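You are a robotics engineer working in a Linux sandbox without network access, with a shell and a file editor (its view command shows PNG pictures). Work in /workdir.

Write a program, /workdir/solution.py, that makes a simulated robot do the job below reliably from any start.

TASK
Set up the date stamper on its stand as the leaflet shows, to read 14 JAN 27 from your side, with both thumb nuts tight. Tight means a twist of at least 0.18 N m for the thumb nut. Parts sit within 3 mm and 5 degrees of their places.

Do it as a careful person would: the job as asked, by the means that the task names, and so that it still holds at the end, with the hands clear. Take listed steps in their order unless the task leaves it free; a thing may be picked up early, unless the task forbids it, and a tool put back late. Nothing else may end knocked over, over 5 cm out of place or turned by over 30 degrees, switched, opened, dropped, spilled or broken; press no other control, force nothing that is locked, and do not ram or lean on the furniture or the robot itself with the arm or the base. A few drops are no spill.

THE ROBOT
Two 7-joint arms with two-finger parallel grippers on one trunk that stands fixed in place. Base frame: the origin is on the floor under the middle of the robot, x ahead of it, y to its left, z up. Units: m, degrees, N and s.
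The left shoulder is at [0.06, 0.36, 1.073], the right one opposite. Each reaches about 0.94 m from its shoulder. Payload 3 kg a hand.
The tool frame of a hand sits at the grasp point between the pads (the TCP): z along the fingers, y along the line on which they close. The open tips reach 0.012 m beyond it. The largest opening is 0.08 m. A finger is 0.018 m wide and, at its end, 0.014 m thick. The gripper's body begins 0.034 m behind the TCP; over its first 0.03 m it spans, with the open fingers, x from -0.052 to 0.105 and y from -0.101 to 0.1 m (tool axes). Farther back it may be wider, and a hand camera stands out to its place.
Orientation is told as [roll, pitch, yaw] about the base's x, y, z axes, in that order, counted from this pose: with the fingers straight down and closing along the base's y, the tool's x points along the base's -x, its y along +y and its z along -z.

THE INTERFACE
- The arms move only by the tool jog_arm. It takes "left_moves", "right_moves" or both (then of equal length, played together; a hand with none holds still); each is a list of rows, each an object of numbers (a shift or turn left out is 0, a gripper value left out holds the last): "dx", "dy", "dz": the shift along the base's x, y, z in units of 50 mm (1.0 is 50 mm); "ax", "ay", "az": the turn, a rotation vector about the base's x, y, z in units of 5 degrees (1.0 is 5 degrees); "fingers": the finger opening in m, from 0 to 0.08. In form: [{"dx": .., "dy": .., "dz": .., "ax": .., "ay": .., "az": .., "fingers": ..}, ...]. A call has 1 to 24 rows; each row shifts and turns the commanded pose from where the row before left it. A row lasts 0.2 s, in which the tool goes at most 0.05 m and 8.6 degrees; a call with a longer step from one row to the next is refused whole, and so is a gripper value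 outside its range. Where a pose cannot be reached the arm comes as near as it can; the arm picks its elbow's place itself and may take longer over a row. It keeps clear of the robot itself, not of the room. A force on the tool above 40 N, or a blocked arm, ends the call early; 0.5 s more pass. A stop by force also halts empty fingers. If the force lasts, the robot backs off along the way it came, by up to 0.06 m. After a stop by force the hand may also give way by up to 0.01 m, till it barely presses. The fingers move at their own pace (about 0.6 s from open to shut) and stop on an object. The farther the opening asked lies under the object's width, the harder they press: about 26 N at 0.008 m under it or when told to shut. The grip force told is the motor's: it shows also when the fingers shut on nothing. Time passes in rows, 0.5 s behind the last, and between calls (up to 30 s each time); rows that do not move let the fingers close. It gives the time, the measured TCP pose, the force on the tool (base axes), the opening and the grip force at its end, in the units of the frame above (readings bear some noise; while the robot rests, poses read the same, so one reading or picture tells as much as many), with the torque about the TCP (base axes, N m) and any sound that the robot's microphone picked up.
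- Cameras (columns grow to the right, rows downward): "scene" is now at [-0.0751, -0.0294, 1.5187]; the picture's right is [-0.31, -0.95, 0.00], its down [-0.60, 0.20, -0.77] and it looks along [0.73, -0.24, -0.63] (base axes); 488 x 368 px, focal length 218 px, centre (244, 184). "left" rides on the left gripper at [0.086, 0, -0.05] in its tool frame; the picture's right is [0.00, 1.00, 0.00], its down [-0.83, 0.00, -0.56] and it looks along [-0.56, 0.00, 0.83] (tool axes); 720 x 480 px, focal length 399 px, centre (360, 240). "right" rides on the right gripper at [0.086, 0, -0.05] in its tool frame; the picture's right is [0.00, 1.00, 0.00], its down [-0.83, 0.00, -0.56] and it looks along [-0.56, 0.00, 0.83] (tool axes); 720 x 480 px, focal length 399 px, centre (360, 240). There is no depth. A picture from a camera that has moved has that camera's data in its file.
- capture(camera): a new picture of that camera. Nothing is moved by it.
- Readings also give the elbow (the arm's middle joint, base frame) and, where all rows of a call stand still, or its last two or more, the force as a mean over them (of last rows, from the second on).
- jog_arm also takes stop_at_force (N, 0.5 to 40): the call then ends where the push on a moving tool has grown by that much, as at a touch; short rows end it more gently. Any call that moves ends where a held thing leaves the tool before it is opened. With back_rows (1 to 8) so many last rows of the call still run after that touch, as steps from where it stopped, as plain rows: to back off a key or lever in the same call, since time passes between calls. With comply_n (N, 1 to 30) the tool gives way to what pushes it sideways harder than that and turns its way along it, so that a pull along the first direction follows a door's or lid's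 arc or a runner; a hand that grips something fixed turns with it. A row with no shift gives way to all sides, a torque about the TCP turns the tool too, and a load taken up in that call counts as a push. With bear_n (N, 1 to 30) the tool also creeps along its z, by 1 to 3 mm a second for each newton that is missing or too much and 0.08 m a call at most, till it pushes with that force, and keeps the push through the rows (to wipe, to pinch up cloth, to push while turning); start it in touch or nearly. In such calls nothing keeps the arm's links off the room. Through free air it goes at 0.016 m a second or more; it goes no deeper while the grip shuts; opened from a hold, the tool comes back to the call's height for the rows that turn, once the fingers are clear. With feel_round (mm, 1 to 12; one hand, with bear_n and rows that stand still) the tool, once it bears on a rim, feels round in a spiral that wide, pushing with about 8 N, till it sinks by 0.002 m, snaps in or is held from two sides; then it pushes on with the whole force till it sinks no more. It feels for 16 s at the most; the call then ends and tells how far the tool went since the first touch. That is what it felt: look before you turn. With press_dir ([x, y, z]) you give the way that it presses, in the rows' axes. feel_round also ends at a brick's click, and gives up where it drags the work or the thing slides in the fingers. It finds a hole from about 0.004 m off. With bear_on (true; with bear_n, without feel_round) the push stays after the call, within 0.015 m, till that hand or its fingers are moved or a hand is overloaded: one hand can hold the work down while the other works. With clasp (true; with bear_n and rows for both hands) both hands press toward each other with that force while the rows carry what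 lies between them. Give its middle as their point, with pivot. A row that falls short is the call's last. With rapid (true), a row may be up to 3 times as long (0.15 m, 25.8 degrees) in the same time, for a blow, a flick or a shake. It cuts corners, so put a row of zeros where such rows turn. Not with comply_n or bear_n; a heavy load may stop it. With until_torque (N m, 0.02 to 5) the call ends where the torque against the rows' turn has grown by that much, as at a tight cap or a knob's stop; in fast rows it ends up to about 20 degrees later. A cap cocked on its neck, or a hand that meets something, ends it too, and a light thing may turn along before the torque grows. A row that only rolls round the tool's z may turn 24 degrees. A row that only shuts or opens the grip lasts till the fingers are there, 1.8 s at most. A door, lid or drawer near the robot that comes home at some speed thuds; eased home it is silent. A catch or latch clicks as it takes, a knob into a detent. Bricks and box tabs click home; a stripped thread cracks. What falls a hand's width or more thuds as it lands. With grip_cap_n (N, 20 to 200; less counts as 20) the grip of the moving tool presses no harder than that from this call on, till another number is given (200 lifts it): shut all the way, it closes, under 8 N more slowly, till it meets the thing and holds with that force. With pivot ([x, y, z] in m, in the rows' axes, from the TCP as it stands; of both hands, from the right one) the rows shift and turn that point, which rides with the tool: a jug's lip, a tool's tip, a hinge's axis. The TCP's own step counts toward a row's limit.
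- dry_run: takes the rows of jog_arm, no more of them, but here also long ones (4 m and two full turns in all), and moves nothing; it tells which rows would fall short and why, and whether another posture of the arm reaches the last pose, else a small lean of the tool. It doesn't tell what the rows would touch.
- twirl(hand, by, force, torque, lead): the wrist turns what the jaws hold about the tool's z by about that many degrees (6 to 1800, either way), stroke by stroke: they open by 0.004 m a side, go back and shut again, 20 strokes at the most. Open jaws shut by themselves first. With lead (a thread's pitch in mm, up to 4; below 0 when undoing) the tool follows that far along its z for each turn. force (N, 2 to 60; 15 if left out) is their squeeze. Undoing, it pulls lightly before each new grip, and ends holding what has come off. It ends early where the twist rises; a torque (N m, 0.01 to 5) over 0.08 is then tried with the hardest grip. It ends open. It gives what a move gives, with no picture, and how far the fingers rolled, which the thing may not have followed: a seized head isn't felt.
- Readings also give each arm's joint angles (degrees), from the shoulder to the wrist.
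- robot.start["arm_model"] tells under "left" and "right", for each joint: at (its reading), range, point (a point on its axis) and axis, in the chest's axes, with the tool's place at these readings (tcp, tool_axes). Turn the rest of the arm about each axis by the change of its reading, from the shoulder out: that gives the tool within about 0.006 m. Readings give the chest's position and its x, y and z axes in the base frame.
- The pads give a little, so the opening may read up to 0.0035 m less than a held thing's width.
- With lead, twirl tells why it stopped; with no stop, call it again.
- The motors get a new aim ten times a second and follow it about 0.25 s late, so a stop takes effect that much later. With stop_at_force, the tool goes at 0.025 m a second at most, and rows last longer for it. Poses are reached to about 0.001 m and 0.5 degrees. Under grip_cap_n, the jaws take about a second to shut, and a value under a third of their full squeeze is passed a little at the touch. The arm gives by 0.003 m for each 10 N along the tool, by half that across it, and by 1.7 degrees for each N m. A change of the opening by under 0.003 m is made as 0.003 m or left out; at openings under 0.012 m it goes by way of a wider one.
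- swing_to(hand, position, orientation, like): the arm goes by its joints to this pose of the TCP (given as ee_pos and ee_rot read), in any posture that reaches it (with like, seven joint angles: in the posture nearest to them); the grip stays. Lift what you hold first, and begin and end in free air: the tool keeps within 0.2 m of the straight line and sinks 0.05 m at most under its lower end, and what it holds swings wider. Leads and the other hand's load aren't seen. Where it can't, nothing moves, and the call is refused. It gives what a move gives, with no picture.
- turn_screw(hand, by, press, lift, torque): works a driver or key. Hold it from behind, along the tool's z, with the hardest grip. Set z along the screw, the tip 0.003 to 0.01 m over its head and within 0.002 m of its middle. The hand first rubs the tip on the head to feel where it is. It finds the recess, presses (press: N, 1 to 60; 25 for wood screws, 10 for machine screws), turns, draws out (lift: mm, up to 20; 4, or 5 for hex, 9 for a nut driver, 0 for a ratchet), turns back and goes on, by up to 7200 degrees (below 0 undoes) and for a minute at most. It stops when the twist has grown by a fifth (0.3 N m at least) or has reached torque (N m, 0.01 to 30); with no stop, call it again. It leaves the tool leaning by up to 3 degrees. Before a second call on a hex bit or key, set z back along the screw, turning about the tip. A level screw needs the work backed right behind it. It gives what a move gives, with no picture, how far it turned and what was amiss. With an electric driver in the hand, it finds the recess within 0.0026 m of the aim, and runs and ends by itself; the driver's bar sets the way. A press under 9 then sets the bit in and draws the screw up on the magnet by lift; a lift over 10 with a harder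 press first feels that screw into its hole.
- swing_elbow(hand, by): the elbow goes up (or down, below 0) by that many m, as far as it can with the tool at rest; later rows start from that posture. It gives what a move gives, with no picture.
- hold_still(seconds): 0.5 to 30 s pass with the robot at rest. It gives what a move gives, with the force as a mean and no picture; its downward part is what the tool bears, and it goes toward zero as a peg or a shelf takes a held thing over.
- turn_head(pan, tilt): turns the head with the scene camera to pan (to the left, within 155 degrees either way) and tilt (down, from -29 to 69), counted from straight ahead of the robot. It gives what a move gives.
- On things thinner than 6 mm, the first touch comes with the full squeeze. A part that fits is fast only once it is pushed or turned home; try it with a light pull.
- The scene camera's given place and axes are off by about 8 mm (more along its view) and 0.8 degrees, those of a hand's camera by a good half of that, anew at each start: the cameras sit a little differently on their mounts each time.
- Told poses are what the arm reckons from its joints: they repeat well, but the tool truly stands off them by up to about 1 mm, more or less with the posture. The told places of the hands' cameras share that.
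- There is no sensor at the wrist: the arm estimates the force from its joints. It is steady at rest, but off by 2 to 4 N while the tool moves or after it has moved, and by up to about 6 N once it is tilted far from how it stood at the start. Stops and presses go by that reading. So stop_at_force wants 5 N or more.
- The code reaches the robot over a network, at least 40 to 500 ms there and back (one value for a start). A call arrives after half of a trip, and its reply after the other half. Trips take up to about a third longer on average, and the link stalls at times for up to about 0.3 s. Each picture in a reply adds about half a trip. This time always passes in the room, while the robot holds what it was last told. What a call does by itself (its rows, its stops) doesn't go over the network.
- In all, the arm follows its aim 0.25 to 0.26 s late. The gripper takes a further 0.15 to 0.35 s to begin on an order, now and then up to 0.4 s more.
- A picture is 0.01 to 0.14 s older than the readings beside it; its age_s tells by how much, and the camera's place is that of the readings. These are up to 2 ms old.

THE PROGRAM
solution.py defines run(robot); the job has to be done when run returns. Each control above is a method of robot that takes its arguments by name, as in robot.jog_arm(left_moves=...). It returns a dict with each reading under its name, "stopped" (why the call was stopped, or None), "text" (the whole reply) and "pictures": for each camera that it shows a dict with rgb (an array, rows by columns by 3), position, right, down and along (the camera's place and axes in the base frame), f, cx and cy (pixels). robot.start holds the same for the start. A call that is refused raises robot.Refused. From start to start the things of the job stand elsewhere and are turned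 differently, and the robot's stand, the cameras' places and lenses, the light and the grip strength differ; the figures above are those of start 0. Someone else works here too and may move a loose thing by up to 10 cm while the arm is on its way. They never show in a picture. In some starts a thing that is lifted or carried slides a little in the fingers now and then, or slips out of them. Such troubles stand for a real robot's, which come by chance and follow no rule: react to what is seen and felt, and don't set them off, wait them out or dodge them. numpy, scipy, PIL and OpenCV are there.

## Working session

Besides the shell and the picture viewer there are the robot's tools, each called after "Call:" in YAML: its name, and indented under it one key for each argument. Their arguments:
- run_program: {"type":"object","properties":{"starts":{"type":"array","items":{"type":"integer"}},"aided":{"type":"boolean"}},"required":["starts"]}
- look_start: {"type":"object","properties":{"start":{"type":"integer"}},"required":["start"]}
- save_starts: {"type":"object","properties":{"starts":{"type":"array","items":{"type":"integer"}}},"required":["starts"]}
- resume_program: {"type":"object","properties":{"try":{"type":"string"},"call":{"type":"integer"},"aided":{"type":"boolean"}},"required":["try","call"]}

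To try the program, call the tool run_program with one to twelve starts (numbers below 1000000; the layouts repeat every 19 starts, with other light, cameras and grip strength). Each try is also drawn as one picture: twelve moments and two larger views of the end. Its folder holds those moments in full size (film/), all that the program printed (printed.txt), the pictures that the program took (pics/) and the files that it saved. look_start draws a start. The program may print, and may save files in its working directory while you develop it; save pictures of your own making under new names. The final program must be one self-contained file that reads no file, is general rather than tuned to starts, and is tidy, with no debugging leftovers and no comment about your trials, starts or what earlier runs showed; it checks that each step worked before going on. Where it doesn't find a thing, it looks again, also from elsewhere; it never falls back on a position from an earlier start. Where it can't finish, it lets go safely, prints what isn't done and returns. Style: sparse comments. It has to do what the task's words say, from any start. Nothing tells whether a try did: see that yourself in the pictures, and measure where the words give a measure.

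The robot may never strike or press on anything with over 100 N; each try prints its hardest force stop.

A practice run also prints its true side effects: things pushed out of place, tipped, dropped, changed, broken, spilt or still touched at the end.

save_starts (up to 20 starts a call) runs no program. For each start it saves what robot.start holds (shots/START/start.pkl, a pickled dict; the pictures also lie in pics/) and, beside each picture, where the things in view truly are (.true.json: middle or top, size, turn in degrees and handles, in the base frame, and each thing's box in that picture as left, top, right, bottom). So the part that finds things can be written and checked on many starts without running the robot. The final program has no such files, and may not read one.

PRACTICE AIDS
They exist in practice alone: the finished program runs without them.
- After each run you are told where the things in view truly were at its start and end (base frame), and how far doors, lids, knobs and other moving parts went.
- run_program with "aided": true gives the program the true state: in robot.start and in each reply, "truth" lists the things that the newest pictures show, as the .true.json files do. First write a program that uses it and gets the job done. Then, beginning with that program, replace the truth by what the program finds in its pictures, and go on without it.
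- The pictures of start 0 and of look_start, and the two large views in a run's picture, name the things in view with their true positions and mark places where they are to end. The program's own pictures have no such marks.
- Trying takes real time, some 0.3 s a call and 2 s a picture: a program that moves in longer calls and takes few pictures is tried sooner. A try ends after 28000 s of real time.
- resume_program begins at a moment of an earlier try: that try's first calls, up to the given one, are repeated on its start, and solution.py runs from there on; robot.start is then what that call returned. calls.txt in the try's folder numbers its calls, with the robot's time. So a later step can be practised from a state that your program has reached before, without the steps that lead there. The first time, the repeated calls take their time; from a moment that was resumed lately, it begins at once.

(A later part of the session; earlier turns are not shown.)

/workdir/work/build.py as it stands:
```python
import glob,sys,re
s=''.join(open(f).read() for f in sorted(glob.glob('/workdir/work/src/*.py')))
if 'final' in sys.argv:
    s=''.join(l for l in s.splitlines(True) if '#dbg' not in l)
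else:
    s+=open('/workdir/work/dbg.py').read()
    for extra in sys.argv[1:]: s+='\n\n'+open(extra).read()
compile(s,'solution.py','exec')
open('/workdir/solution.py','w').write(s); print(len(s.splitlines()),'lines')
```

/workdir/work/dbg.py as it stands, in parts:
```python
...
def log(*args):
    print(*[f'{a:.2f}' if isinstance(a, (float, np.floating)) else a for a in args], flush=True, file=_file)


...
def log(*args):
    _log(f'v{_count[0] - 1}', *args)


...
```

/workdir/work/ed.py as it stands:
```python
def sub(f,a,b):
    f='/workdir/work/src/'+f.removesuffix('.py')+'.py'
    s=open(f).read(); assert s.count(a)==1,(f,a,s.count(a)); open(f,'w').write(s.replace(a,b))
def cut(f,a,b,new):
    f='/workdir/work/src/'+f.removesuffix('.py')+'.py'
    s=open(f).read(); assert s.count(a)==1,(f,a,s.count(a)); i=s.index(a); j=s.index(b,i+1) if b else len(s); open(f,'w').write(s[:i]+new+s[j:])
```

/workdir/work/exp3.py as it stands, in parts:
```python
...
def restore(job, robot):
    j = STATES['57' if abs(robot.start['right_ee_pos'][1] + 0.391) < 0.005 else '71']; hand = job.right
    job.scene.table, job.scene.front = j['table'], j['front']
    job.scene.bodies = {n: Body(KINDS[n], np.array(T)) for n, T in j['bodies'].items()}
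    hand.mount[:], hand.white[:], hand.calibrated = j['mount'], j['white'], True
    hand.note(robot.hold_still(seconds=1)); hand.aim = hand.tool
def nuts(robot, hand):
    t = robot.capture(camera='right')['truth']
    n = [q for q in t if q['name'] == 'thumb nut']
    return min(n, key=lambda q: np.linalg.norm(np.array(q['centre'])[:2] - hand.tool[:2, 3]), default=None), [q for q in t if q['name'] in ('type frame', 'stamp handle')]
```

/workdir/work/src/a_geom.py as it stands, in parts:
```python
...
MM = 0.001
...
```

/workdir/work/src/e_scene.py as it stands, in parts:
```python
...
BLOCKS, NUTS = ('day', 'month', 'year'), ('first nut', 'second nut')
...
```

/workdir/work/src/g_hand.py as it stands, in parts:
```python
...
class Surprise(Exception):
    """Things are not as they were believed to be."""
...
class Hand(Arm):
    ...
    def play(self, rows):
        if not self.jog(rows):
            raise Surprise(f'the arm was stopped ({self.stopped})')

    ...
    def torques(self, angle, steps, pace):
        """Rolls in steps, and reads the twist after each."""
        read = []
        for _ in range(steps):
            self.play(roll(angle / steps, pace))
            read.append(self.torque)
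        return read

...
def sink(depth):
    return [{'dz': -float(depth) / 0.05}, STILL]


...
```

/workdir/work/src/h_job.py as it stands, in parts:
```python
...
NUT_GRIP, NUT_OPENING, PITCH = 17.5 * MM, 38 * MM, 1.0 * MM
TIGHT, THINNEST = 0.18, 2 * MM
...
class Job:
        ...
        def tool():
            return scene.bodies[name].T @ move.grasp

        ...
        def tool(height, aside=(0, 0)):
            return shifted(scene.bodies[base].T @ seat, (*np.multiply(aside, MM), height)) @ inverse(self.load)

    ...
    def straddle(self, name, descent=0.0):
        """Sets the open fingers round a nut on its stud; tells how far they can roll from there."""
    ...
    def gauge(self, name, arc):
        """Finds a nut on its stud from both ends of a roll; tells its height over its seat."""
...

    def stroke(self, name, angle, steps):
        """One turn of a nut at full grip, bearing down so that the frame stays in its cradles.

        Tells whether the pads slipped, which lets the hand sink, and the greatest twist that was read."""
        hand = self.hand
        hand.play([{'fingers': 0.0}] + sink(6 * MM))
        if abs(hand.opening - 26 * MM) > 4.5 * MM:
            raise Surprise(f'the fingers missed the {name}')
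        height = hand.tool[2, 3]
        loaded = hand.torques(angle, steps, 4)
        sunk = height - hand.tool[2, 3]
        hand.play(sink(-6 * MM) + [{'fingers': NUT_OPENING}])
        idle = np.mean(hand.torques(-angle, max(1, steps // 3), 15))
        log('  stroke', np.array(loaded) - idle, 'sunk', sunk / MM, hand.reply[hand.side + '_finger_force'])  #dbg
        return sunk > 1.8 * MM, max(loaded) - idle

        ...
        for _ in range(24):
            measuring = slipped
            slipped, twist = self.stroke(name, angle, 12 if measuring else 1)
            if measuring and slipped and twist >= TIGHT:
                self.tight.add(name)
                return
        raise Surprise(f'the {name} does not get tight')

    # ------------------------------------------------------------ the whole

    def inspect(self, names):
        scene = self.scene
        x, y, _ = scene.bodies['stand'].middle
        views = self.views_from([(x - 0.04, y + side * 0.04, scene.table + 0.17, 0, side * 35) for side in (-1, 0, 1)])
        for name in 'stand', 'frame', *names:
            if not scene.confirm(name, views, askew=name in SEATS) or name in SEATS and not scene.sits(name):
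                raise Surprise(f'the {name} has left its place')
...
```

Call:
resume_program:
  try: "029_start71"
  call: 485
  aided: true

```text
start 71: the program ran to its end; ended at 1066 s after 196 calls; force stops 0; side effects: none; picture: runs/038_start71/film.png
truly, at the start (base frame, m): stamp stand middle [0.756, -0.347, 0.747], turned -98.0 degrees; type frame middle [0.635, -0.381, 0.752], turned 118.0 degrees; month block middle [0.603, -0.062, 0.745], turned 9.0 degrees; day block middle [0.836, -0.016, 0.745], turned -11.0 degrees; year block middle [0.8, -0.194, 0.745], turned 137.0 degrees; stamp handle middle [0.634, -0.537, 0.757], turned -40.0 degrees; thumb nut middle [0.603, -0.219, 0.736], turned 19.0 degrees; thumb nut middle [0.688, -0.657, 0.736], turned -53.0 degrees; pressing arm middle [0.625, 0.196, 0.751], turned -90.0 degrees; year block middle [0.672, -0.04, 0.753], turned -90.0 degrees; timer knob middle [0.74, 0.12, 0.738], turned -55.0 degrees; day block middle [0.672, -0.15, 0.753], turned -90.0 degrees; type board middle [0.7, -0.095, 0.734], turned -90.0 degrees; hinge pin middle [0.749, 0.21, 0.755], turned -90.0 degrees; month block middle [0.727, -0.095, 0.753], turned -90.0 degrees; pin rest middle [0.749, 0.21, 0.743], turned -90.0 degrees
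truly, at the end (base frame, m): stamp stand middle [0.756, -0.347, 0.747], turned -98.0 degrees; type frame middle [0.756, -0.347, 0.782], turned -98.0 degrees; month block middle [0.757, -0.347, 0.772], turned -98.0 degrees; day block middle [0.761, -0.317, 0.771], turned -98.0 degrees; year block middle [0.753, -0.376, 0.771], turned -98.0 degrees; stamp handle middle [0.757, -0.347, 0.814], turned 82.0 degrees; thumb nut middle [0.765, -0.287, 0.8], turned 78.0 degrees; leaflet middle [0.934, -0.31, 0.863], turned -90.0 degrees; day block middle [0.672, -0.15, 0.753], turned -90.0 degrees; month block middle [0.727, -0.095, 0.753], turned -90.0 degrees; type board middle [0.7, -0.095, 0.734], turned -90.0 degrees; heating strip middle [0.62, 0.455, 0.748], turned -90.0 degrees; strip rest middle [0.62, 0.455, 0.738], turned -90.0 degrees; timer knob middle [0.74, 0.12, 0.738], turned -55.0 degrees; insulating bar middle [0.615, 0.665, 0.736], turned -90.0 degrees; pressing arm middle [0.625, 0.196, 0.751], turned -90.0 degrees
```

```bash
cd /workdir/runs; for r in 037_start57 038_start71; do grep -v confirm $r/log.txt | cut -c1-200; done
```

```text
v2   gauge 0.71 [ 740.92 -391.27  793.46] over seat 0.81 arc 85
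v3 second nut 105 -31.00
v3 fast sunk 1.7 tq [-0.05] Fz 9.2 -121.00 [(-93.0, 0.782, 0), (87.0, 0.814, 0)]
v3 fast sunk 1.4 tq [0.01] Fz 9.2 149.00 [(-93.0, 0.782, 0), (87.0, 0.814, 0)]
v3 fast sunk 3.1 tq [0.13] Fz 6.4 77.00 [(-93.0, 0.782, 0), (87.0, 0.814, 0)]
v3 fast sunk 4.4 tq [0.03] Fz 1.5 69.00 [(-93.0, 0.782, 0), (87.0, 0.814, 0)]
v3 fast sunk 4.8 tq [0.12] Fz 2.6 62.00 [(-93.0, 0.782, 0), (87.0, 0.814, 0)]
v3 fast sunk 4.4 tq [0.35] Fz 3.6 60.00 [(-93.0, 0.782, 0), (87.0, 0.814, 0)]
v3 fast sunk 4.6 tq [0.1] Fz 2.2 59.00 [(-93.0, 0.782, 0), (87.0, 0.814, 0)]
v3 fast sunk 4.5 tq [-0.07] Fz 1.8 58.00 [(-93.0, 0.782, 0), (87.0, 0.814, 0)]
v3 fast sunk 4.7 tq [-0.05] Fz 1.4 58.00 [(-93.0, 0.782, 0), (87.0, 0.814, 0)]
v3 meas sunk 4.3 tq [0.03 0.18 0.34 0.23 0.33 0.08 0.11 0.1  0.17 0.18 0.34 0.3 ] Fz 3.6 56.00 [(-93.0, 0.782, 0), (87.0, 0.814, 0)]
v6   gauge 0.72 [ 746.84 -271.11  793.2 ] over seat 0.46 arc 85
v6 first nut 85 -135.00
v6 fast sunk 4.0 tq [0.16] Fz 3.0 -173.00 [(-93.0, 0.782, 0), (87.0, 0.814, 0)]
v6 fast sunk 4.3 tq [0.07] Fz 2.4 176.00 [(-93.0, 0.782, 0), (87.0, 0.814, 0)]
v6 fast sunk 3.6 tq [0.] Fz 2.7 171.00 [(-93.0, 0.782, 0), (87.0, 0.814, 0)]
v6 fast sunk 3.9 tq [-0.03] Fz 2.4 170.00 [(-93.0, 0.782, 0), (87.0, 0.814, 0)]
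v6 fast sunk 4.3 tq [-0.04] Fz 4.0 168.00 [(-93.0, 0.782, 0), (87.0, 0.814, 0)]
v6 fast sunk 4.4 tq [0.06] Fz 3.6 166.00 [(-93.0, 0.782, 0), (88.0, 0.814, 0)]
v6 meas sunk 4.3 tq [0.02 0.07 0.18 0.17 0.28 0.15 0.06 0.08 0.13 0.01 0.32 0.29] Fz 3.4 164.00 [(-93.0, 0.782, 0), (87.0, 0.814, 0)]
v9   gauge 0.69 [ 740.01 -391.86  792.76] over seat 0.15 arc 100
v10 second nut 85 56.00
v10 fast sunk 3.8 tq [-0.01] Fz 4.6 56.00 [(-93.0, 0.782, 0), (87.0, 0.814, 0)]
v10 fast sunk 4.2 tq [0.02] Fz 2.8 56.00 [(-93.0, 0.782, 0), (87.0, 0.814, 0)]
v10 fast sunk 5.0 tq [0.07] Fz 2.1 57.00 [(-93.0, 0.782, 0), (87.0, 0.814, 0)]
v10 fast sunk 3.6 tq [-0.08] Fz 4.0 57.00 [(-93.0, 0.782, 0), (87.0, 0.814, 0)]
v10 meas sunk 3.8 tq [0.25 0.2  0.17 0.22 0.14 0.16 0.13 0.26 0.24 0.25 0.24 0.12] Fz 4.0 56.00 [(-93.0, 0.782, 0), (87.0, 0.814, 0)]
v13   gauge 0.72 [ 746.96 -270.94  793.12] over seat 0.38 arc 85
v13 first nut 85 165.00
v13 fast sunk 5.1 tq [0.16] Fz 3.0 143.00 [(-93.0, 0.782, 0), (87.0, 0.814, 0)]
v13 fast sunk 3.7 tq [0.13] Fz 4.8 143.00 [(-93.0, 0.782, 0), (87.0, 0.814, 0)]
v13 fast sunk 5.0 tq [0.13] Fz 1.7 126.00 [(-93.0, 0.782, 0), (87.0, 0.814, 0)]
v13 fast sunk 5.1 tq [-0.03] Fz 1.7 105.00 [(-93.0, 0.782, 0), (87.0, 0.814, 0)]
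v13 meas sunk 3.7 tq [ 0.02 -0.04  0.13  0.21  0.33  0.2   0.18  0.17  0.18  0.14  0.14  0.17] Fz 3.9 105.00 [(-93.0, 0.782, 0), (87.0, 0.814, 0)]
v1   gauge 0.68 [ 748.97 -406.71  793.02] over seat 0.61 arc 90
v1 second nut 85 168.00
v1 fast sunk 0.3 tq [-0.02] Fz 10.7 83.00 [(-98.0, 0.782, 0), (82.0, 0.814, 0)]
v1 fast sunk 0.2 tq [0.03] Fz 9.1 -2.00 [(-98.0, 0.782, 0), (82.0, 0.814, 0)]
v1 fast sunk -0.2 tq [0.21] Fz 10.2 -62.00 [(-98.0, 0.782, 0), (82.0, 0.814, 0)]
v1 fast sunk 4.7 tq [0.15] Fz 3.3 -70.00 [(-97.0, 0.782, 0), (83.0, 0.814, 0)]
v1 fast sunk 5.2 tq [0.04] Fz 1.5 -72.00 [(-98.0, 0.782, 0), (82.0, 0.814, 0)]
v1 fast sunk 5.3 tq [0.13] Fz 1.8 -73.00 [(-98.0, 0.782, 0), (82.0, 0.814, 0)]
v1 fast sunk 5.1 tq [0.25] Fz 2.8 -74.00 [(-98.0, 0.782, 0), (82.0, 0.814, 0)]
v1 fast sunk 5.1 tq [0.21] Fz 2.8 -75.00 [(-98.0, 0.782, 0), (82.0, 0.814, 0)]
v1 fast sunk 5.0 tq [0.2] Fz 3.6 -76.00 [(-98.0, 0.782, 0), (82.0, 0.814, 0)]
v1 meas sunk -0.3 tq [0.09 0.18 0.31 0.36 0.33 0.26 0.16 0.22 0.19 0.2  0.27 0.46] Fz 14.9 -80.00 [(-98.0, 0.782, 0), (82.0, 0.814, 0)]
v4   gauge 0.68 [ 764.71 -287.27  793.06] over seat 0.46 arc 85
v4 first nut 85 165.00
v4 fast sunk 2.5 tq [0.17] Fz 6.1 104.00 [(-98.0, 0.782, 0), (82.0, 0.814, 0)]
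v4 fast sunk 4.6 tq [0.28] Fz 1.8 96.00 [(-98.0, 0.782, 0), (82.0, 0.814, 0)]
v4 fast sunk 4.5 tq [0.34] Fz 3.5 94.00 [(-98.0, 0.782, 0), (82.0, 0.814, 0)]
v4 fast sunk 4.5 tq [0.44] Fz 5.1 92.00 [(-98.0, 0.782, 0), (82.0, 0.814, 0)]
v4 fast sunk 4.7 tq [0.35] Fz 4.7 90.00 [(-98.0, 0.782, 0), (82.0, 0.814, 0)]
v4 fast sunk 4.4 tq [0.39] Fz 4.7 89.00 [(-98.0, 0.782, 0), (82.0, 0.814, 0)]
v4 meas sunk 3.3 tq [ 0.23  0.18  0.16 -0.01 -0.01  0.17  0.3   0.42  0.36  0.32  0.09  0.17] Fz 5.8 85.00 [(-98.0, 0.782, 0), (82.0, 0.814, 0)]
v7   gauge 0.67 [ 748.16 -406.76  792.3 ] over seat -0.08 arc 90
v7 second nut 85 -80.00
v7 fast sunk 4.2 tq [0.27] Fz 5.5 -80.00 [(-98.0, 0.782, 0), (82.0, 0.814, 0)]
v7 fast sunk 4.8 tq [0.29] Fz 4.3 -80.00 [(-98.0, 0.782, 0), (82.0, 0.814, 0)]
v7 fast sunk 4.2 tq [0.35] Fz 4.9 -81.00 [(-98.0, 0.782, 0), (82.0, 0.814, 0)]
v7 fast sunk 4.5 tq [0.29] Fz 3.5 -81.00 [(-98.0, 0.782, 0), (82.0, 0.814, 0)]
v7 meas sunk 3.4 tq [0.13 0.04 0.21 0.4  0.39 0.33 0.24 0.27 0.13 0.01 0.23 0.53] Fz 5.0 -81.00 [(-98.0, 0.782, 0), (82.0, 0.814, 0)]
v10   gauge 0.67 [ 764.7  -287.19  793.  ] over seat 0.44 arc 90
v11 first nut 85 85.00
v11 fast sunk 4.4 tq [0.21] Fz 3.5 85.00 [(-98.0, 0.782, 0), (82.0, 0.814, 0)]
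v11 fast sunk 4.7 tq [0.06] Fz 5.7 84.00 [(-98.0, 0.782, 0), (82.0, 0.814, 0)]
v11 fast sunk 4.4 tq [0.03] Fz 5.2 83.00 [(-98.0, 0.782, 0), (82.0, 0.814, 0)]
v11 fast sunk 4.4 tq [0.05] Fz 3.5 83.00 [(-98.0, 0.782, 0), (82.0, 0.814, 0)]
v11 meas sunk 3.2 tq [0.42 0.39 0.25 0.17 0.13 0.07 0.   0.23 0.34 0.33 0.27 0.19] Fz 7.0 78.00 [(-98.0, 0.782, 0), (82.0, 0.814, 0)]
```

```bash
cd /workdir/runs; for r in 029_start73 029_start74 029_start72 026_start60 023_start11; do echo $r; grep "stroke\|gauge" $r/log.txt | tail -n +7 | cut -c1-130; done
```

```text
029_start73
v91   gauge 0.67 [ 754.22 -414.    793.37] over seat 0.60 arc 85
v91   stroke [0.03] sunk 3.90 0.00
v91   stroke [ 0.13  0.02  0.03 -0.    0.28  0.37  0.22  0.17  0.2   0.18  0.12 -0.  ] sunk 4.30 0.00
v94   gauge 0.66 [ 747.11 -293.72  793.26] over seat 0.46 arc 85
v94   stroke [0.29] sunk 3.60 0.10
v94   stroke [-0.21 -0.15 -0.2   0.01  0.11  0.14  0.04  0.08  0.04 -0.01 -0.03  0.27] sunk 3.10 0.00
v97   gauge 0.67 [ 753.73 -414.24  793.15] over seat 0.42 arc 85
v97   stroke [0.09] sunk 4.30 0.10
v97   stroke [ 0.11  0.13  0.05 -0.12  0.06  0.2   0.24  0.11  0.12  0.1   0.04 -0.02] sunk 4.20 0.20
029_start74
v116   gauge 0.69 [ 666.29 -495.81  792.88] over seat 0.37 arc 85
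v116   stroke [-0.01] sunk 0.80 0.00
v116   stroke [-0.02] sunk 0.50 0.10
v116   stroke [0.02] sunk 2.00 0.10
v116   stroke [ 0.12  0.14  0.    0.03  0.15  0.11  0.02  0.12  0.11 -0.03  0.09  0.11] sunk 3.50 0.00
v116   stroke [0.16 0.18 0.13 0.18 0.13 0.29 0.35 0.29 0.2  0.22 0.24 0.15] sunk 4.00 0.10
v119   gauge 0.68 [ 679.8  -375.5   793.06] over seat 0.44 arc 85
v119   stroke [0.01] sunk 3.40 0.10
v119   stroke [0.18 0.04 0.04 0.18 0.29 0.22 0.2  0.23 0.27 0.26 0.3  0.35] sunk 2.60 0.10
v122   gauge 0.69 [ 665.56 -495.08  792.69] over seat 0.20 arc 90
v123   stroke [0.15] sunk 4.20 0.10
v123   stroke [0.16 0.2  0.21 0.19 0.14 0.09 0.18 0.14 0.05 0.16 0.1  0.21] sunk 4.00 0.00
029_start72
v130   gauge 0.70 [ 767.58 -386.36  793.15] over seat 0.73 arc 90
v130   stroke [-0.05] sunk 0.50 0.10
v130   stroke [0.26] sunk 0.60 0.00
v130   stroke [0.14] sunk 0.30 0.10
v130   stroke [0.25] sunk 1.00 0.00
v130   stroke [0.37] sunk 2.80 0.10
v130   stroke [0.08 0.32 0.37 0.29 0.2  0.24 0.18 0.2  0.12 0.23 0.12 0.19] sunk 3.70 0.10
v133   gauge 0.68 [ 768.38 -265.88  793.1 ] over seat 0.60 arc 85
v133   stroke [0.04] sunk 1.90 0.00
v133   stroke [0.21 0.03 0.24 0.24 0.31 0.19 0.26 0.34 0.48 0.37 0.26 0.17] sunk 2.80 0.10
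v136   gauge 0.68 [ 767.6  -386.78  792.68] over seat 0.27 arc 100
v137   stroke [0.27] sunk 4.20 0.10
v137   stroke [ 0.08  0.16  0.19  0.08 -0.02 -0.08 -0.11 -0.07 -0.14  0.15  0.19  0.18] sunk 3.70 0.00
026_start60
v81   gauge 0.66 [ 740.81 -375.86  792.49] over seat 0.80 arc 85
v82   stroke [-0.02] sunk 0.40 0.00
v82   stroke [0.03] sunk 0.60 0.00
v82   stroke [0.07] sunk 0.20 0.10
v82   stroke [0.01] sunk 0.50 0.20
v82   stroke [0.01] sunk 0.30 0.00
v82   stroke [-0.23] sunk 2.70 0.10
v82   stroke [ 0.19 -0.09 -0.11  0.01  0.03  0.23  0.    0.04  0.15  0.19  0.1   0.23] sunk 2.90 0.00
v85   gauge 0.69 [ 748.67 -255.81  792.45] over seat 0.67 arc 85
v85   stroke [-0.13] sunk 3.20 0.10
v85   stroke [ 0.    0.03 -0.07  0.02  0.19  0.3   0.23  0.22  0.23  0.23  0.18  0.13] sunk 2.80 0.20
v88   gauge 0.67 [ 739.85 -376.16  791.45] over seat -0.21 arc 105
v89   stroke [0.18] sunk 3.90 0.10
v89   stroke [ 0.11  0.17  0.04  0.19  0.1  -0.04 -0.01 -0.11  0.16  0.33  0.13  0.15] sunk 3.10 0.00
023_start11
v102   gauge 0.67 [ 762.1  -403.47  793.06] over seat 0.57 arc 85
v102   stroke [-0.08] sunk 0.60 0.00
v102   stroke [-0.26] sunk 0.60 0.10
v102   stroke [0.12] sunk 0.90 0.00
v102   stroke [0.03] sunk 3.50 0.00
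v102   stroke [0.13 0.18 0.23 0.2  0.25 0.07 0.2  0.29 0.24 0.27 0.26 0.17] sunk 4.40 0.00
v105   gauge 0.67 [ 714.7  -292.83  792.97] over seat 0.45 arc 90
v105   stroke [0.14] sunk 3.20 0.00
v105   stroke [-0.08 -0.09  0.01  0.06  0.17  0.21  0.16  0.14  0.08  0.09  0.05 -0.1 ] sunk 3.70 0.10
v108   gauge 0.67 [ 761.82 -403.8   792.53] over seat 0.05 arc 85
v108   stroke [0.17] sunk 3.40 0.00
v108   stroke [0.15 0.26 0.23 0.17 0.13 0.11 0.09 0.08 0.12 0.3  0.36 0.18] sunk 3.40 0.10
```

```bash
cd /workdir/work; python3 - <<'EOF'
from ed import *
cut('h_job','''    def stroke(self, name, angle, steps):''','''    # ------------------------------------------------------------ the whole''','''    def stroke(self, name, angle):
        """One slow turn of a nut at full grip, bearing down so that the frame stays in its cradles.

        Tells whether the pads slipped, which lets the hand sink, and the twists read on the way there and back."""
        hand = self.hand
        hand.play([{'fingers': 0.0}] + sink(6 * MM))
        if abs(hand.opening - 26 * MM) > 4.5 * MM:
            raise Surprise(f'the fingers missed the {name}')
        height = hand.tool[2, 3]
        loaded = hand.torques(angle, 9, 5)
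        sunk = height - hand.tool[2, 3]
        hand.play(sink(-6 * MM) + [{'fingers': NUT_OPENING}])
        idle = hand.torques(-angle, 4, 12)
        log('  stroke', np.array(loaded), 'idle', np.array(idle), 'sunk', sunk / MM)  #dbg
        return sunk > 1.8 * MM, loaded, idle

    def tighten(self, name):
        """Turns till the pads have slipped for three strokes. The twist peaks as they ride over the knurl."""
        self.tight.discard(name)
        self.gauge(name, self.straddle(name))
        angle, strokes = min(self.straddle(name), 85), []
        for _ in range(16):
            strokes.append(self.stroke(name, angle))
            slipped, loaded, idle = zip(*strokes[-3:])
            log('  twist', np.percentile(loaded, 80) - np.median(idle))  #dbg
            if sum(slipped) == 3 and np.percentile(loaded, 80) - np.median(idle) >= TIGHT:
                self.tight.add(name)
                return
        raise Surprise(f'the {name} does not get tight')

''')
EOF
cat > exp2.py <<'EOF'
def run(robot):
    job = Job(robot); hand = job.right; restore(job, robot)
    plain = job.stroke
    def stroke(name, angle):
        out = plain(name, angle)
        q, o = nuts(robot, hand); log('       ', name, angle, q and q['yaw'], [(x['yaw'], x['centre'][2], x['tilt']) for x in o])
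        return out
    job.stroke = stroke
    for name in (NUTS[1], NUTS[0]) * 3:
        job.tighten(name)
EOF
python3 build.py exp3.py exp2.py
```

```text
1790 lines
```

Call:
resume_program:
  try: "026_start57"
  call: 331
  aided: true

```text
start 57: the program ran to its end; ended at 1081 s after 385 calls; force stops 0; side effects: none; picture: runs/039_start57/film.png
truly, at the start (base frame, m): stamp stand middle [0.744, -0.331, 0.747], turned -93.0 degrees; type frame middle [0.605, -0.297, 0.752], turned -98.0 degrees; month block middle [0.589, -0.167, 0.745], turned 14.0 degrees; day block middle [0.79, -0.163, 0.745], turned 52.0 degrees; year block middle [0.633, 0.037, 0.745], turned 150.0 degrees; stamp handle middle [0.751, -0.576, 0.757], turned -56.0 degrees; thumb nut middle [0.619, -0.559, 0.736], turned 52.0 degrees; thumb nut middle [0.626, -0.442, 0.736], turned -9.0 degrees; year block middle [0.672, -0.04, 0.753], turned -90.0 degrees; pressing arm middle [0.625, 0.196, 0.751], turned -90.0 degrees; day block middle [0.672, -0.15, 0.753], turned -90.0 degrees; type board middle [0.7, -0.095, 0.734], turned -90.0 degrees; month block middle [0.727, -0.095, 0.753], turned -90.0 degrees; timer knob middle [0.74, 0.12, 0.738], turned -55.0 degrees; hinge pin middle [0.749, 0.21, 0.755], turned -90.0 degrees; pin rest middle [0.749, 0.21, 0.743], turned -90.0 degrees
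truly, at the end (base frame, m): stamp stand middle [0.744, -0.331, 0.747], turned -93.0 degrees; type frame middle [0.744, -0.332, 0.782], turned -93.0 degrees; month block middle [0.744, -0.331, 0.771], turned -93.0 degrees; day block middle [0.745, -0.302, 0.771], turned -93.0 degrees; year block middle [0.742, -0.361, 0.771], turned -94.0 degrees; stamp handle middle [0.744, -0.331, 0.814], turned 87.0 degrees; thumb nut middle [0.747, -0.272, 0.8], turned 156.0 degrees; day block middle [0.672, -0.15, 0.753], turned -90.0 degrees; leaflet middle [0.924, -0.28, 0.863], turned -91.0 degrees; month block middle [0.727, -0.095, 0.753], turned -90.0 degrees; type board middle [0.7, -0.095, 0.734], turned -90.0 degrees; year block middle [0.672, -0.04, 0.753], turned -90.0 degrees; heating strip middle [0.62, 0.455, 0.748], turned -90.0 degrees; strip rest middle [0.62, 0.455, 0.738], turned -90.0 degrees; timer knob middle [0.74, 0.12, 0.738], turned -55.0 degrees; insulating bar middle [0.615, 0.665, 0.736], turned -90.0 degrees
```

```bash
cd /workdir/runs; grep -v confirm 039_start57/log.txt | cut -c1-150 | sed 's/\[(.*//' | paste -sd' ' | sed 's/v[0-9]* *stroke/\n/g; s/v[0-9]* *gauge/\ngauge/g; s/v[0-9]* \+//g; s/  */ /g'
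```

```text
gauge 0.70 [ 740.85 -391.13 793.43] over seat 0.78 arc 85 
 [ 0.14 0.01 0.09 0.23 -0.01 0.09 0.07 0.07 0.07] idle [ 0.06 -0.01 0.03 -0.05] sunk 1.60 second nut 85 -111.00 twist 0.10 
 [-0.02 -0.01 0.02 0.1 0.01 -0.05 -0.07 0.09 -0.03] idle [ 0.07 -0.03 0.02 -0.08] sunk 0.40 second nut 85 163.00 twist 0.08 
 [0.08 0.05 0.05 0. 0.13 0.15 0.13 0.07 0.1 ] idle [ 0.05 -0.06 -0.11 -0.06] sunk 2.40 second nut 85 89.00 twist 0.12 
 [0.17 0.27 0.11 0.08 0.28 0.25 0.1 0.01 0.24] idle [ 0.09 0.05 -0.04 0. ] sunk 4.50 second nut 85 73.00 twist 0.16 
 [0.14 0.03 0.23 0.23 0.21 0.21 0.17 0.1 0.04] idle [-0.05 -0.08 -0.05 -0.04] sunk 4.90 second nut 85 63.00 twist 0.27 
gauge 0.72 [ 747.01 -271.39 793.06] over seat 0.32 arc 85 
 [0.17 0.22 0.15 0.12 0.16 0.21 0.1 0.15 0.23] idle [-0.07 -0.02 -0.04 -0.09] sunk 3.70 first nut 85 179.00 twist 0.27 
 [0.19 0.15 0.17 0.31 0.15 0.09 0.19 0.13 0.01] idle [ 0.09 -0.01 -0.01 0. ] sunk 3.40 first nut 85 174.00 twist 0.22 
 [0.21 0.09 0.04 0.34 0.27 0.11 0.16 0.11 0.16] idle [ 0. -0.07 -0.03 0.03] sunk 3.80 first nut 85 167.00 twist 0.22 
gauge 0.69 [ 739.99 -391.82 792.81] over seat 0.20 arc 100 
 [ 0.13 -0.03 0.3 0.21 0.04 0.27 0.17 0.02 0.24] idle [-0.09 -0.14 -0.04 -0.09] sunk 3.90 second nut 85 63.00 twist 0.34 
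 [0.04 0.1 0.33 0.2 0.07 0.27 0.18 0.13 0.2 ] idle [-0.05 -0.09 -0.01 -0.03] sunk 4.10 second nut 85 62.00 twist 0.33 
 [ 0.12 -0.08 0.17 0.06 0.13 0.25 0.22 -0.01 0.3 ] idle [-0.05 0.06 -0.06 0.01] sunk 3.90 second nut 85 62.00 twist 0.30 
gauge 0.71 [ 746.82 -271.28 793.16] over seat 0.43 arc 85 
 [0.11 0.17 0.19 0.17 0.25 0.22 0.07 0.16 0. ] idle [-0.02 -0.06 0.12 -0.01] sunk 4.00 first nut 85 165.00 twist 0.22 
 [0.13 0.18 0.11 0.13 0.2 0.11 0.11 0.3 0.22] idle [-0.03 -0.08 0.06 0.05] sunk 4.20 first nut 85 163.00 twist 0.23 
 [-0.03 0.26 0.22 0.08 0.29 0.17 0.03 0.25 0. ] idle [-0.06 -0.09 0.02 -0.03] sunk 4.30 first nut 85 161.00 twist 0.24 
gauge 0.70 [ 740.33 -391.37 792.91] over seat 0.32 arc 90 
 [0.19 0. 0.14 0.3 0.11 0.32 0.19 0.11 0.13] idle [-0.01 0.15 -0.05 0.05] sunk 4.00 second nut 85 62.00 twist 0.21 
 [0.17 0.03 0.31 0.15 0.03 0.38 0.13 0.12 0.19] idle [ 0.07 -0.04 -0.07 0.04] sunk 4.20 second nut 85 61.00 twist 0.24 
 [0.14 0.11 0.2 0.21 0.18 0.28 0.07 0.12 0.27] idle [ 0.05 0.02 -0.03 0.03] sunk 3.70 second nut 85 61.00 twist 0.23 
gauge 0.72 [ 746.93 -271.33 792.9 ] over seat 0.17 arc 85 
 [0.04 0.2 0.26 0.04 0.24 0.12 0.06 0.26 0.15] idle [ 0.01 0.07 -0.01 0.1 ] sunk 4.00 first nut 85 159.00 twist 0.21 
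 [0.14 0.32 0.23 0.08 0.17 0.27 0.1 0. 0.29] idle [-0.04 -0.04 0.08 0.12] sunk 4.00 first nut 85 157.00 twist 0.22 
 [ 0.08 0.23 0.3 0.25 0.18 0.11 0.17 -0.03 0.12] idle [ 0.02 0.14 -0.06 0.01] sunk 3.80 first nut 85 156.00 twist 0.24
```

```bash
cd /workdir/work; ls; wc -l src/*.py; cat build.py; cat src/d_find.py
```

```text
a.txt
b.txt
ba.py
bak
base.py
build.py
cal19.pkl
cmp.py
dbg.py
drop.py
e1.py
ed.py
exp1.py
exp2.py
exp3.py
fing.py
fit12.pkl
fit13.pkl
fit16.pkl
fit17.pkl
fit2.pkl
fit4.pkl
layouts.txt
leg.pkl
lib.py
measure.py
mem.py
mem2.py
ov.py
ov2.py
scene0.pkl
scene1.pkl
scene10.pkl
scene11.pkl
scene12.pkl
scene13.pkl
scene14.pkl
scene15.pkl
scene16.pkl
scene17.pkl
scene18.pkl
scene2.pkl
scene3.pkl
scene4.pkl
scene5.pkl
scene6.pkl
scene7.pkl
scene8.pkl
scene9.pkl
scenes.png
show.py
src
t1.py
t10.py
t11.py
t12.py
t13.py
t14.py
t15.py
t16.py
t17.py
t2.py
t3.py
t4.py
t5.py
t6.py
t7.py
t8.py
t9.py
u.py
v0.png
v1.png
v2.png
  181 src/a_geom.py
  111 src/b_parts.py
  173 src/c_fit.py
  179 src/d_find.py
  253 src/e_scene.py
  208 src/f_plan.py
  127 src/g_hand.py
  479 src/h_job.py
 1711 total
import glob,sys,re
s=''.join(open(f).read() for f in sorted(glob.glob('/workdir/work/src/*.py')))
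if 'final' in sys.argv:
    s=''.join(l for l in s.splitlines(True) if '#dbg' not in l)
else:
    s+=open('/workdir/work/dbg.py').read()
    for extra in sys.argv[1:]: s+='\n\n'+open(extra).read()
compile(s,'solution.py','exec')
open('/workdir/solution.py','w').write(s); print(len(s.splitlines()),'lines')


# ---------------------------------------------------------------- finding things

CELL, BORDER = 0.002, 120
SURE, LIKELY = 0.5, 0.36
# How far a fit may shift and turn a thing. From close by, little tells where a long thing lies along itself.
FLAT, ASKEW, LONG = (4, 4, 0.02, 0.02, 0.02, 6), (4, 4, 4, 8, 8, 8), (0.3, 4, 0.02, 0.02, 0.02, 6)
HELD, SLID = (0.02, 0.3, 0.5, 0.2, 0.3, 0.3), (0.02, 0.3, 2, 0.2, 1, 0.3)


class Body:
    def __init__(self, kind, T, score=1.0):
        self.kind, self.T, self.score = kind, T, score

    @property
    def middle(self):
        return apply(self.T, self.kind.shape.middle)

    @property
    def solid(self):
        return self.kind.shape, self.T


def colour_match(rgb, name):
    """How well colours, given in parts of the table's, agree with a named colour: 0 to 1."""
    r, g, b = np.moveaxis(rgb, -1, 0)
    u, v = (2 * r - g - b) / 6 ** 0.5, (g - b) / 2 ** 0.5
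    values = np.degrees(np.arctan2(v, u)), np.hypot(u, v) / (r + g + b + 0.06), (r + g + b) / 3
    match = 1
    for value, (low, high), soft in zip(values, COLOURS[name], (6, 0.05, 0.16)):
        match = match * np.clip(0.5 + np.minimum(value - low, high - value) / soft, 0, 1)
    return match.astype(np.float32)


class Sweep:
    """What the views agree on at any height over a patch of the table, as maps with rows along x."""

    def __init__(self, views, low, high):
        self.low = np.array(low, float)
        self.size = np.ceil((np.array(high) - low) / CELL).astype(int)
        self.points = self.low + np.moveaxis(np.indices(self.size), 0, -1) * CELL
        self.views, self.cache = views, {}
        self.nearness = [(0.09 / (np.square(self.points - v.eye[:2]).sum(2) + 0.06)).astype(np.float32) ** 3 for v in views]

    def warp(self, view, image, z, fine=1):
        step, corner = CELL / fine, self.low - CELL * (fine - 1) / (2 * fine)
        lens = np.array([[view.f, 0, view.centre[0]], [0, view.f, view.centre[1]], [0, 0, 1]])
        H = lens @ inverse(view.camera)[:3] @ np.array([[0, step, corner[0]], [step, 0, corner[1]], [0, 0, z], [0, 0, 1]])
        return cv2.warpPerspective(image, H, tuple(self.size[::-1] * fine), flags=cv2.INTER_LINEAR | cv2.WARP_INVERSE_MAP)

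    def edge_maps(self, view, z):
        image = self.warp(view, view.image, z, fine=2)
        gx, gy = [cv2.Sobel(image, -1, 1 - k, k, scale=1 / 8) for k in (1, 0)]
        third = np.full((1, 3), 1 / 3)
        xx, yy, xy, light = [cv2.transform(a, third) for a in (gx * gx, gy * gy, gx * gy, image)]
        scale = xx + yy + (0.6 + 0.3 * view.grain + 0.025 * light) ** 2
        maps = cv2.GaussianBlur(cv2.merge([(yy - xx) / scale, -2 * xy / scale]), (0, 0), 0.9)
        return cv2.resize(maps, tuple(self.size[::-1]), interpolation=cv2.INTER_AREA)

    def level(self, name, z):
        """Maps of a colour, or for 'edges' of the cosine and sine of twice their direction."""
        step = CELL if name == 'edges' else 3 * CELL
        key = name, round(z / step)
        if key not in self.cache:
            z, total, weight = key[1] * step, 0, 0.03
            for view, nearness in zip(self.views, self.nearness):
                trust = self.warp(view, view.clear, z) * nearness
                maps = self.edge_maps(view, z) if name == 'edges' else self.warp(view, view.colour(name), z)[..., None]
                total, weight = total + np.moveaxis(maps, 2, 0) * trust, weight + trust
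            self.cache[key] = np.pad(total / weight, ((0, 0), (BORDER, BORDER), (BORDER, BORDER)))
        return self.cache[key]

    def gather(self, name, points, weights):
        total = np.zeros(self.size, np.float32)
        for (i, j), z, factors in zip(np.round(points[:, :2] / CELL).astype(int) + BORDER, points[:, 2], weights):
            for image, factor in zip(self.level(name, z), factors):
                cv2.scaleAdd(image[i:i + self.size[0], j:j + self.size[1]], float(factor), total, total)
        return total / len(points)

    def guesses(self, kind, rest, yaws, z, allowed, count):
        """The likeliest poses, each with its merit, of a thing that rests at height z."""
        shape, above = kind.shape, apply(inverse(rest), 9 * UP)
        edges = shape.outline(above)
        edges = edges[~shape.hides(edges[:, :3], above) & (abs(edges[:, 3:] @ rest[2, :3]) < 0.7)
                      & (apply(rest, edges[:, :3])[:, 2] < 0.09)]
        edges = edges[np.linspace(0, len(edges) - 1, min(len(edges), 110)).astype(int)]
        centred = shifted(rest, (*-apply(rest, edges[:, :3].mean(0))[:2], z))
        best, best_yaw = np.zeros(self.size, np.float32), np.zeros(self.size)
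        for yaw in yaws:
            T = pose(yaw=yaw) @ centred
            angle = 2 * np.arctan2(edges[:, 3:] @ T[1, :3], edges[:, 3:] @ T[0, :3])
            score = self.gather('edges', apply(T, edges[:, :3]), np.c_[np.cos(angle), np.sin(angle)])
            score *= np.minimum(2 * self.gather(kind.colour, apply(T, kind.paint[::3]), np.ones((20, 1))), 1)
            best_yaw[score > best] = yaw
            np.maximum(best, score, out=best)
        best *= allowed
        peaks = np.argwhere((best == ndimage.maximum_filter(best, 7)) & (best > max(0.02, 0.4 * best.max())))
        peaks = sorted(map(tuple, peaks), key=lambda p: -best[p])[:count]
        return [(best[p], pose((*self.points[p], 0), yaw=best_yaw[p]) @ centred) for p in peaks]


def views_of(body, views, most=4):
    seeing = [v for v in views if v.inside(v.project(apply(body.T, body.kind.paint))).any()]
    return sorted(seeing, key=lambda v: np.linalg.norm(v.eye - body.middle) + (not v.visible(body.middle[None], v.own_bodies())[0]))[:most]


def fitted(body, views, others, spreads=FLAT, slack=3.0, axes=np.eye(4)):
    """The body, moved onto its edges in the views and scored. It may begin about `slack` mm off."""
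    shape, T = body.solid
    views = views_of(body, views)
    sets = [e for e in (v.edges(shape, T, others) for v in views) if len(e.points) > 8]
    if not sets:
        return Body(body.kind, T, 0.0)
    cameras, start = [inverse(e.view.camera) @ axes for e in sets], inverse(axes) @ T
    widths = np.geomspace(max(1.5, slack * sets[0].view.scale(body.middle)), 1, 5)
    x = align(sets, lambda x: cameras @ nudged(start, x, shape.middle), np.zeros(6), spreads, widths)
    return scored(Body(body.kind, axes @ nudged(start, x, shape.middle)), views, others)


def scored(body, views, others):
    """Scores a body by the share of its edges that show."""
    edges = []
    for view in views:
        T, width = inverse(view.camera) @ body.T, max(1.2, 0.5 * view.scale(body.middle))
        edges.extend(view.edges(*body.solid, others).search(T, 3 * width).match(T, width)[1])
    body.score = sum(edges) / (len(edges) + 10) / body.kind.contrast
    return body


def colouring(body, views, others):
    """How well a body shows its colour: 0 to 1."""
    paint, matches = apply(body.T, body.kind.paint), []
    for view in views_of(body, views):
        seen = paint[view.visible(paint, [*others, *view.own_bodies()])]
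        if len(seen):
            matches.extend(view.sample(view.project(seen), view.colour(body.kind.colour)))
    return min(1.0, np.mean(matches) / 0.5) if len(matches) > 10 else 1.0


def legibility(body, views, others, play=1.0):
    """Correlations of what shows on top of a block with its own word and with its rival's; middling if the top is hidden."""
    points, found, weights = apply(body.T, body.kind.letters), [(0.6, 0.0)], [1e-3]
    shifts = np.array(list(itertools.product(np.linspace(-play, play, 5), repeat=2))) * MM @ body.T[:3, :2].T
    for view in views_of(body, views):
        keep = view.visible(points, [*others, *view.own_bodies()])
        facing = unit(view.eye - points[0]) @ body.T[:3, 2]
        if keep.mean() > 0.7 and facing > 0.25:
            seen = view.sample(view.project(points + shifts[:, None])).min(2)
            patches = np.r_[body.kind.ink, seen.reshape(-1, *body.kind.ink.shape[1:])]
            patches = patches - ndimage.gaussian_filter(patches, (0, 2.5, 2.5))
            found.append(np.corrcoef(patches.reshape(len(patches), -1)[:, keep])[:2, 2:].max(1))
            weights.append(facing ** 2)
    return np.average(np.nan_to_num(found), 0, weights)


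def credit(body, views, others):
    """A body's score, weighed by how exactly its lettering lies where it should: letters make edges too."""
    return body.score * (1.0 if body.kind.ink is None else np.clip(legibility(body, views, others, 0.3)[0] / 0.6, 0.5, 1.2))


def in_fingers(body, view, others):
    """A held part as the view shows it: where it was, or slid down between the pads."""
    still = fitted(body, [view], others, HELD, 1.0, view.tool)
    if credit(still, [view], others) > 0.6:
        return still
    slid = [fitted(Body(body.kind, shifted(body.T, -z * MM * UP)), [view], others, SLID, 2.0, view.tool) for z in range(3, 16, 3)]
    return max([still, *slid], key=lambda fit: credit(fit, [view], others) + 0.1 * (fit is still))


def read(body, views, others):
    """A standing block turned the way that its lettering runs, and how well that reads: 0 for the wrong word."""
    if body.kind.ink is None or tilt_of(body.T) > 45:
        return body, 1.0
    turned = [Body(body.kind, body.T @ pose(yaw=a), body.score) for a in (0, 90, 180, 270)]
    own, rival = np.array([legibility(b, views, others) for b in turned]).T
    if own.max() > max(own[0] + 0.02, 0.5):
        body = fitted(turned[own.argmax()], views, others, slack=0.7)
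    return body, 0.0 if rival.max() > max(own.max(), 0.7) else np.clip((own.max() - 0.25) / 0.45, 0.01, 1.3)
```

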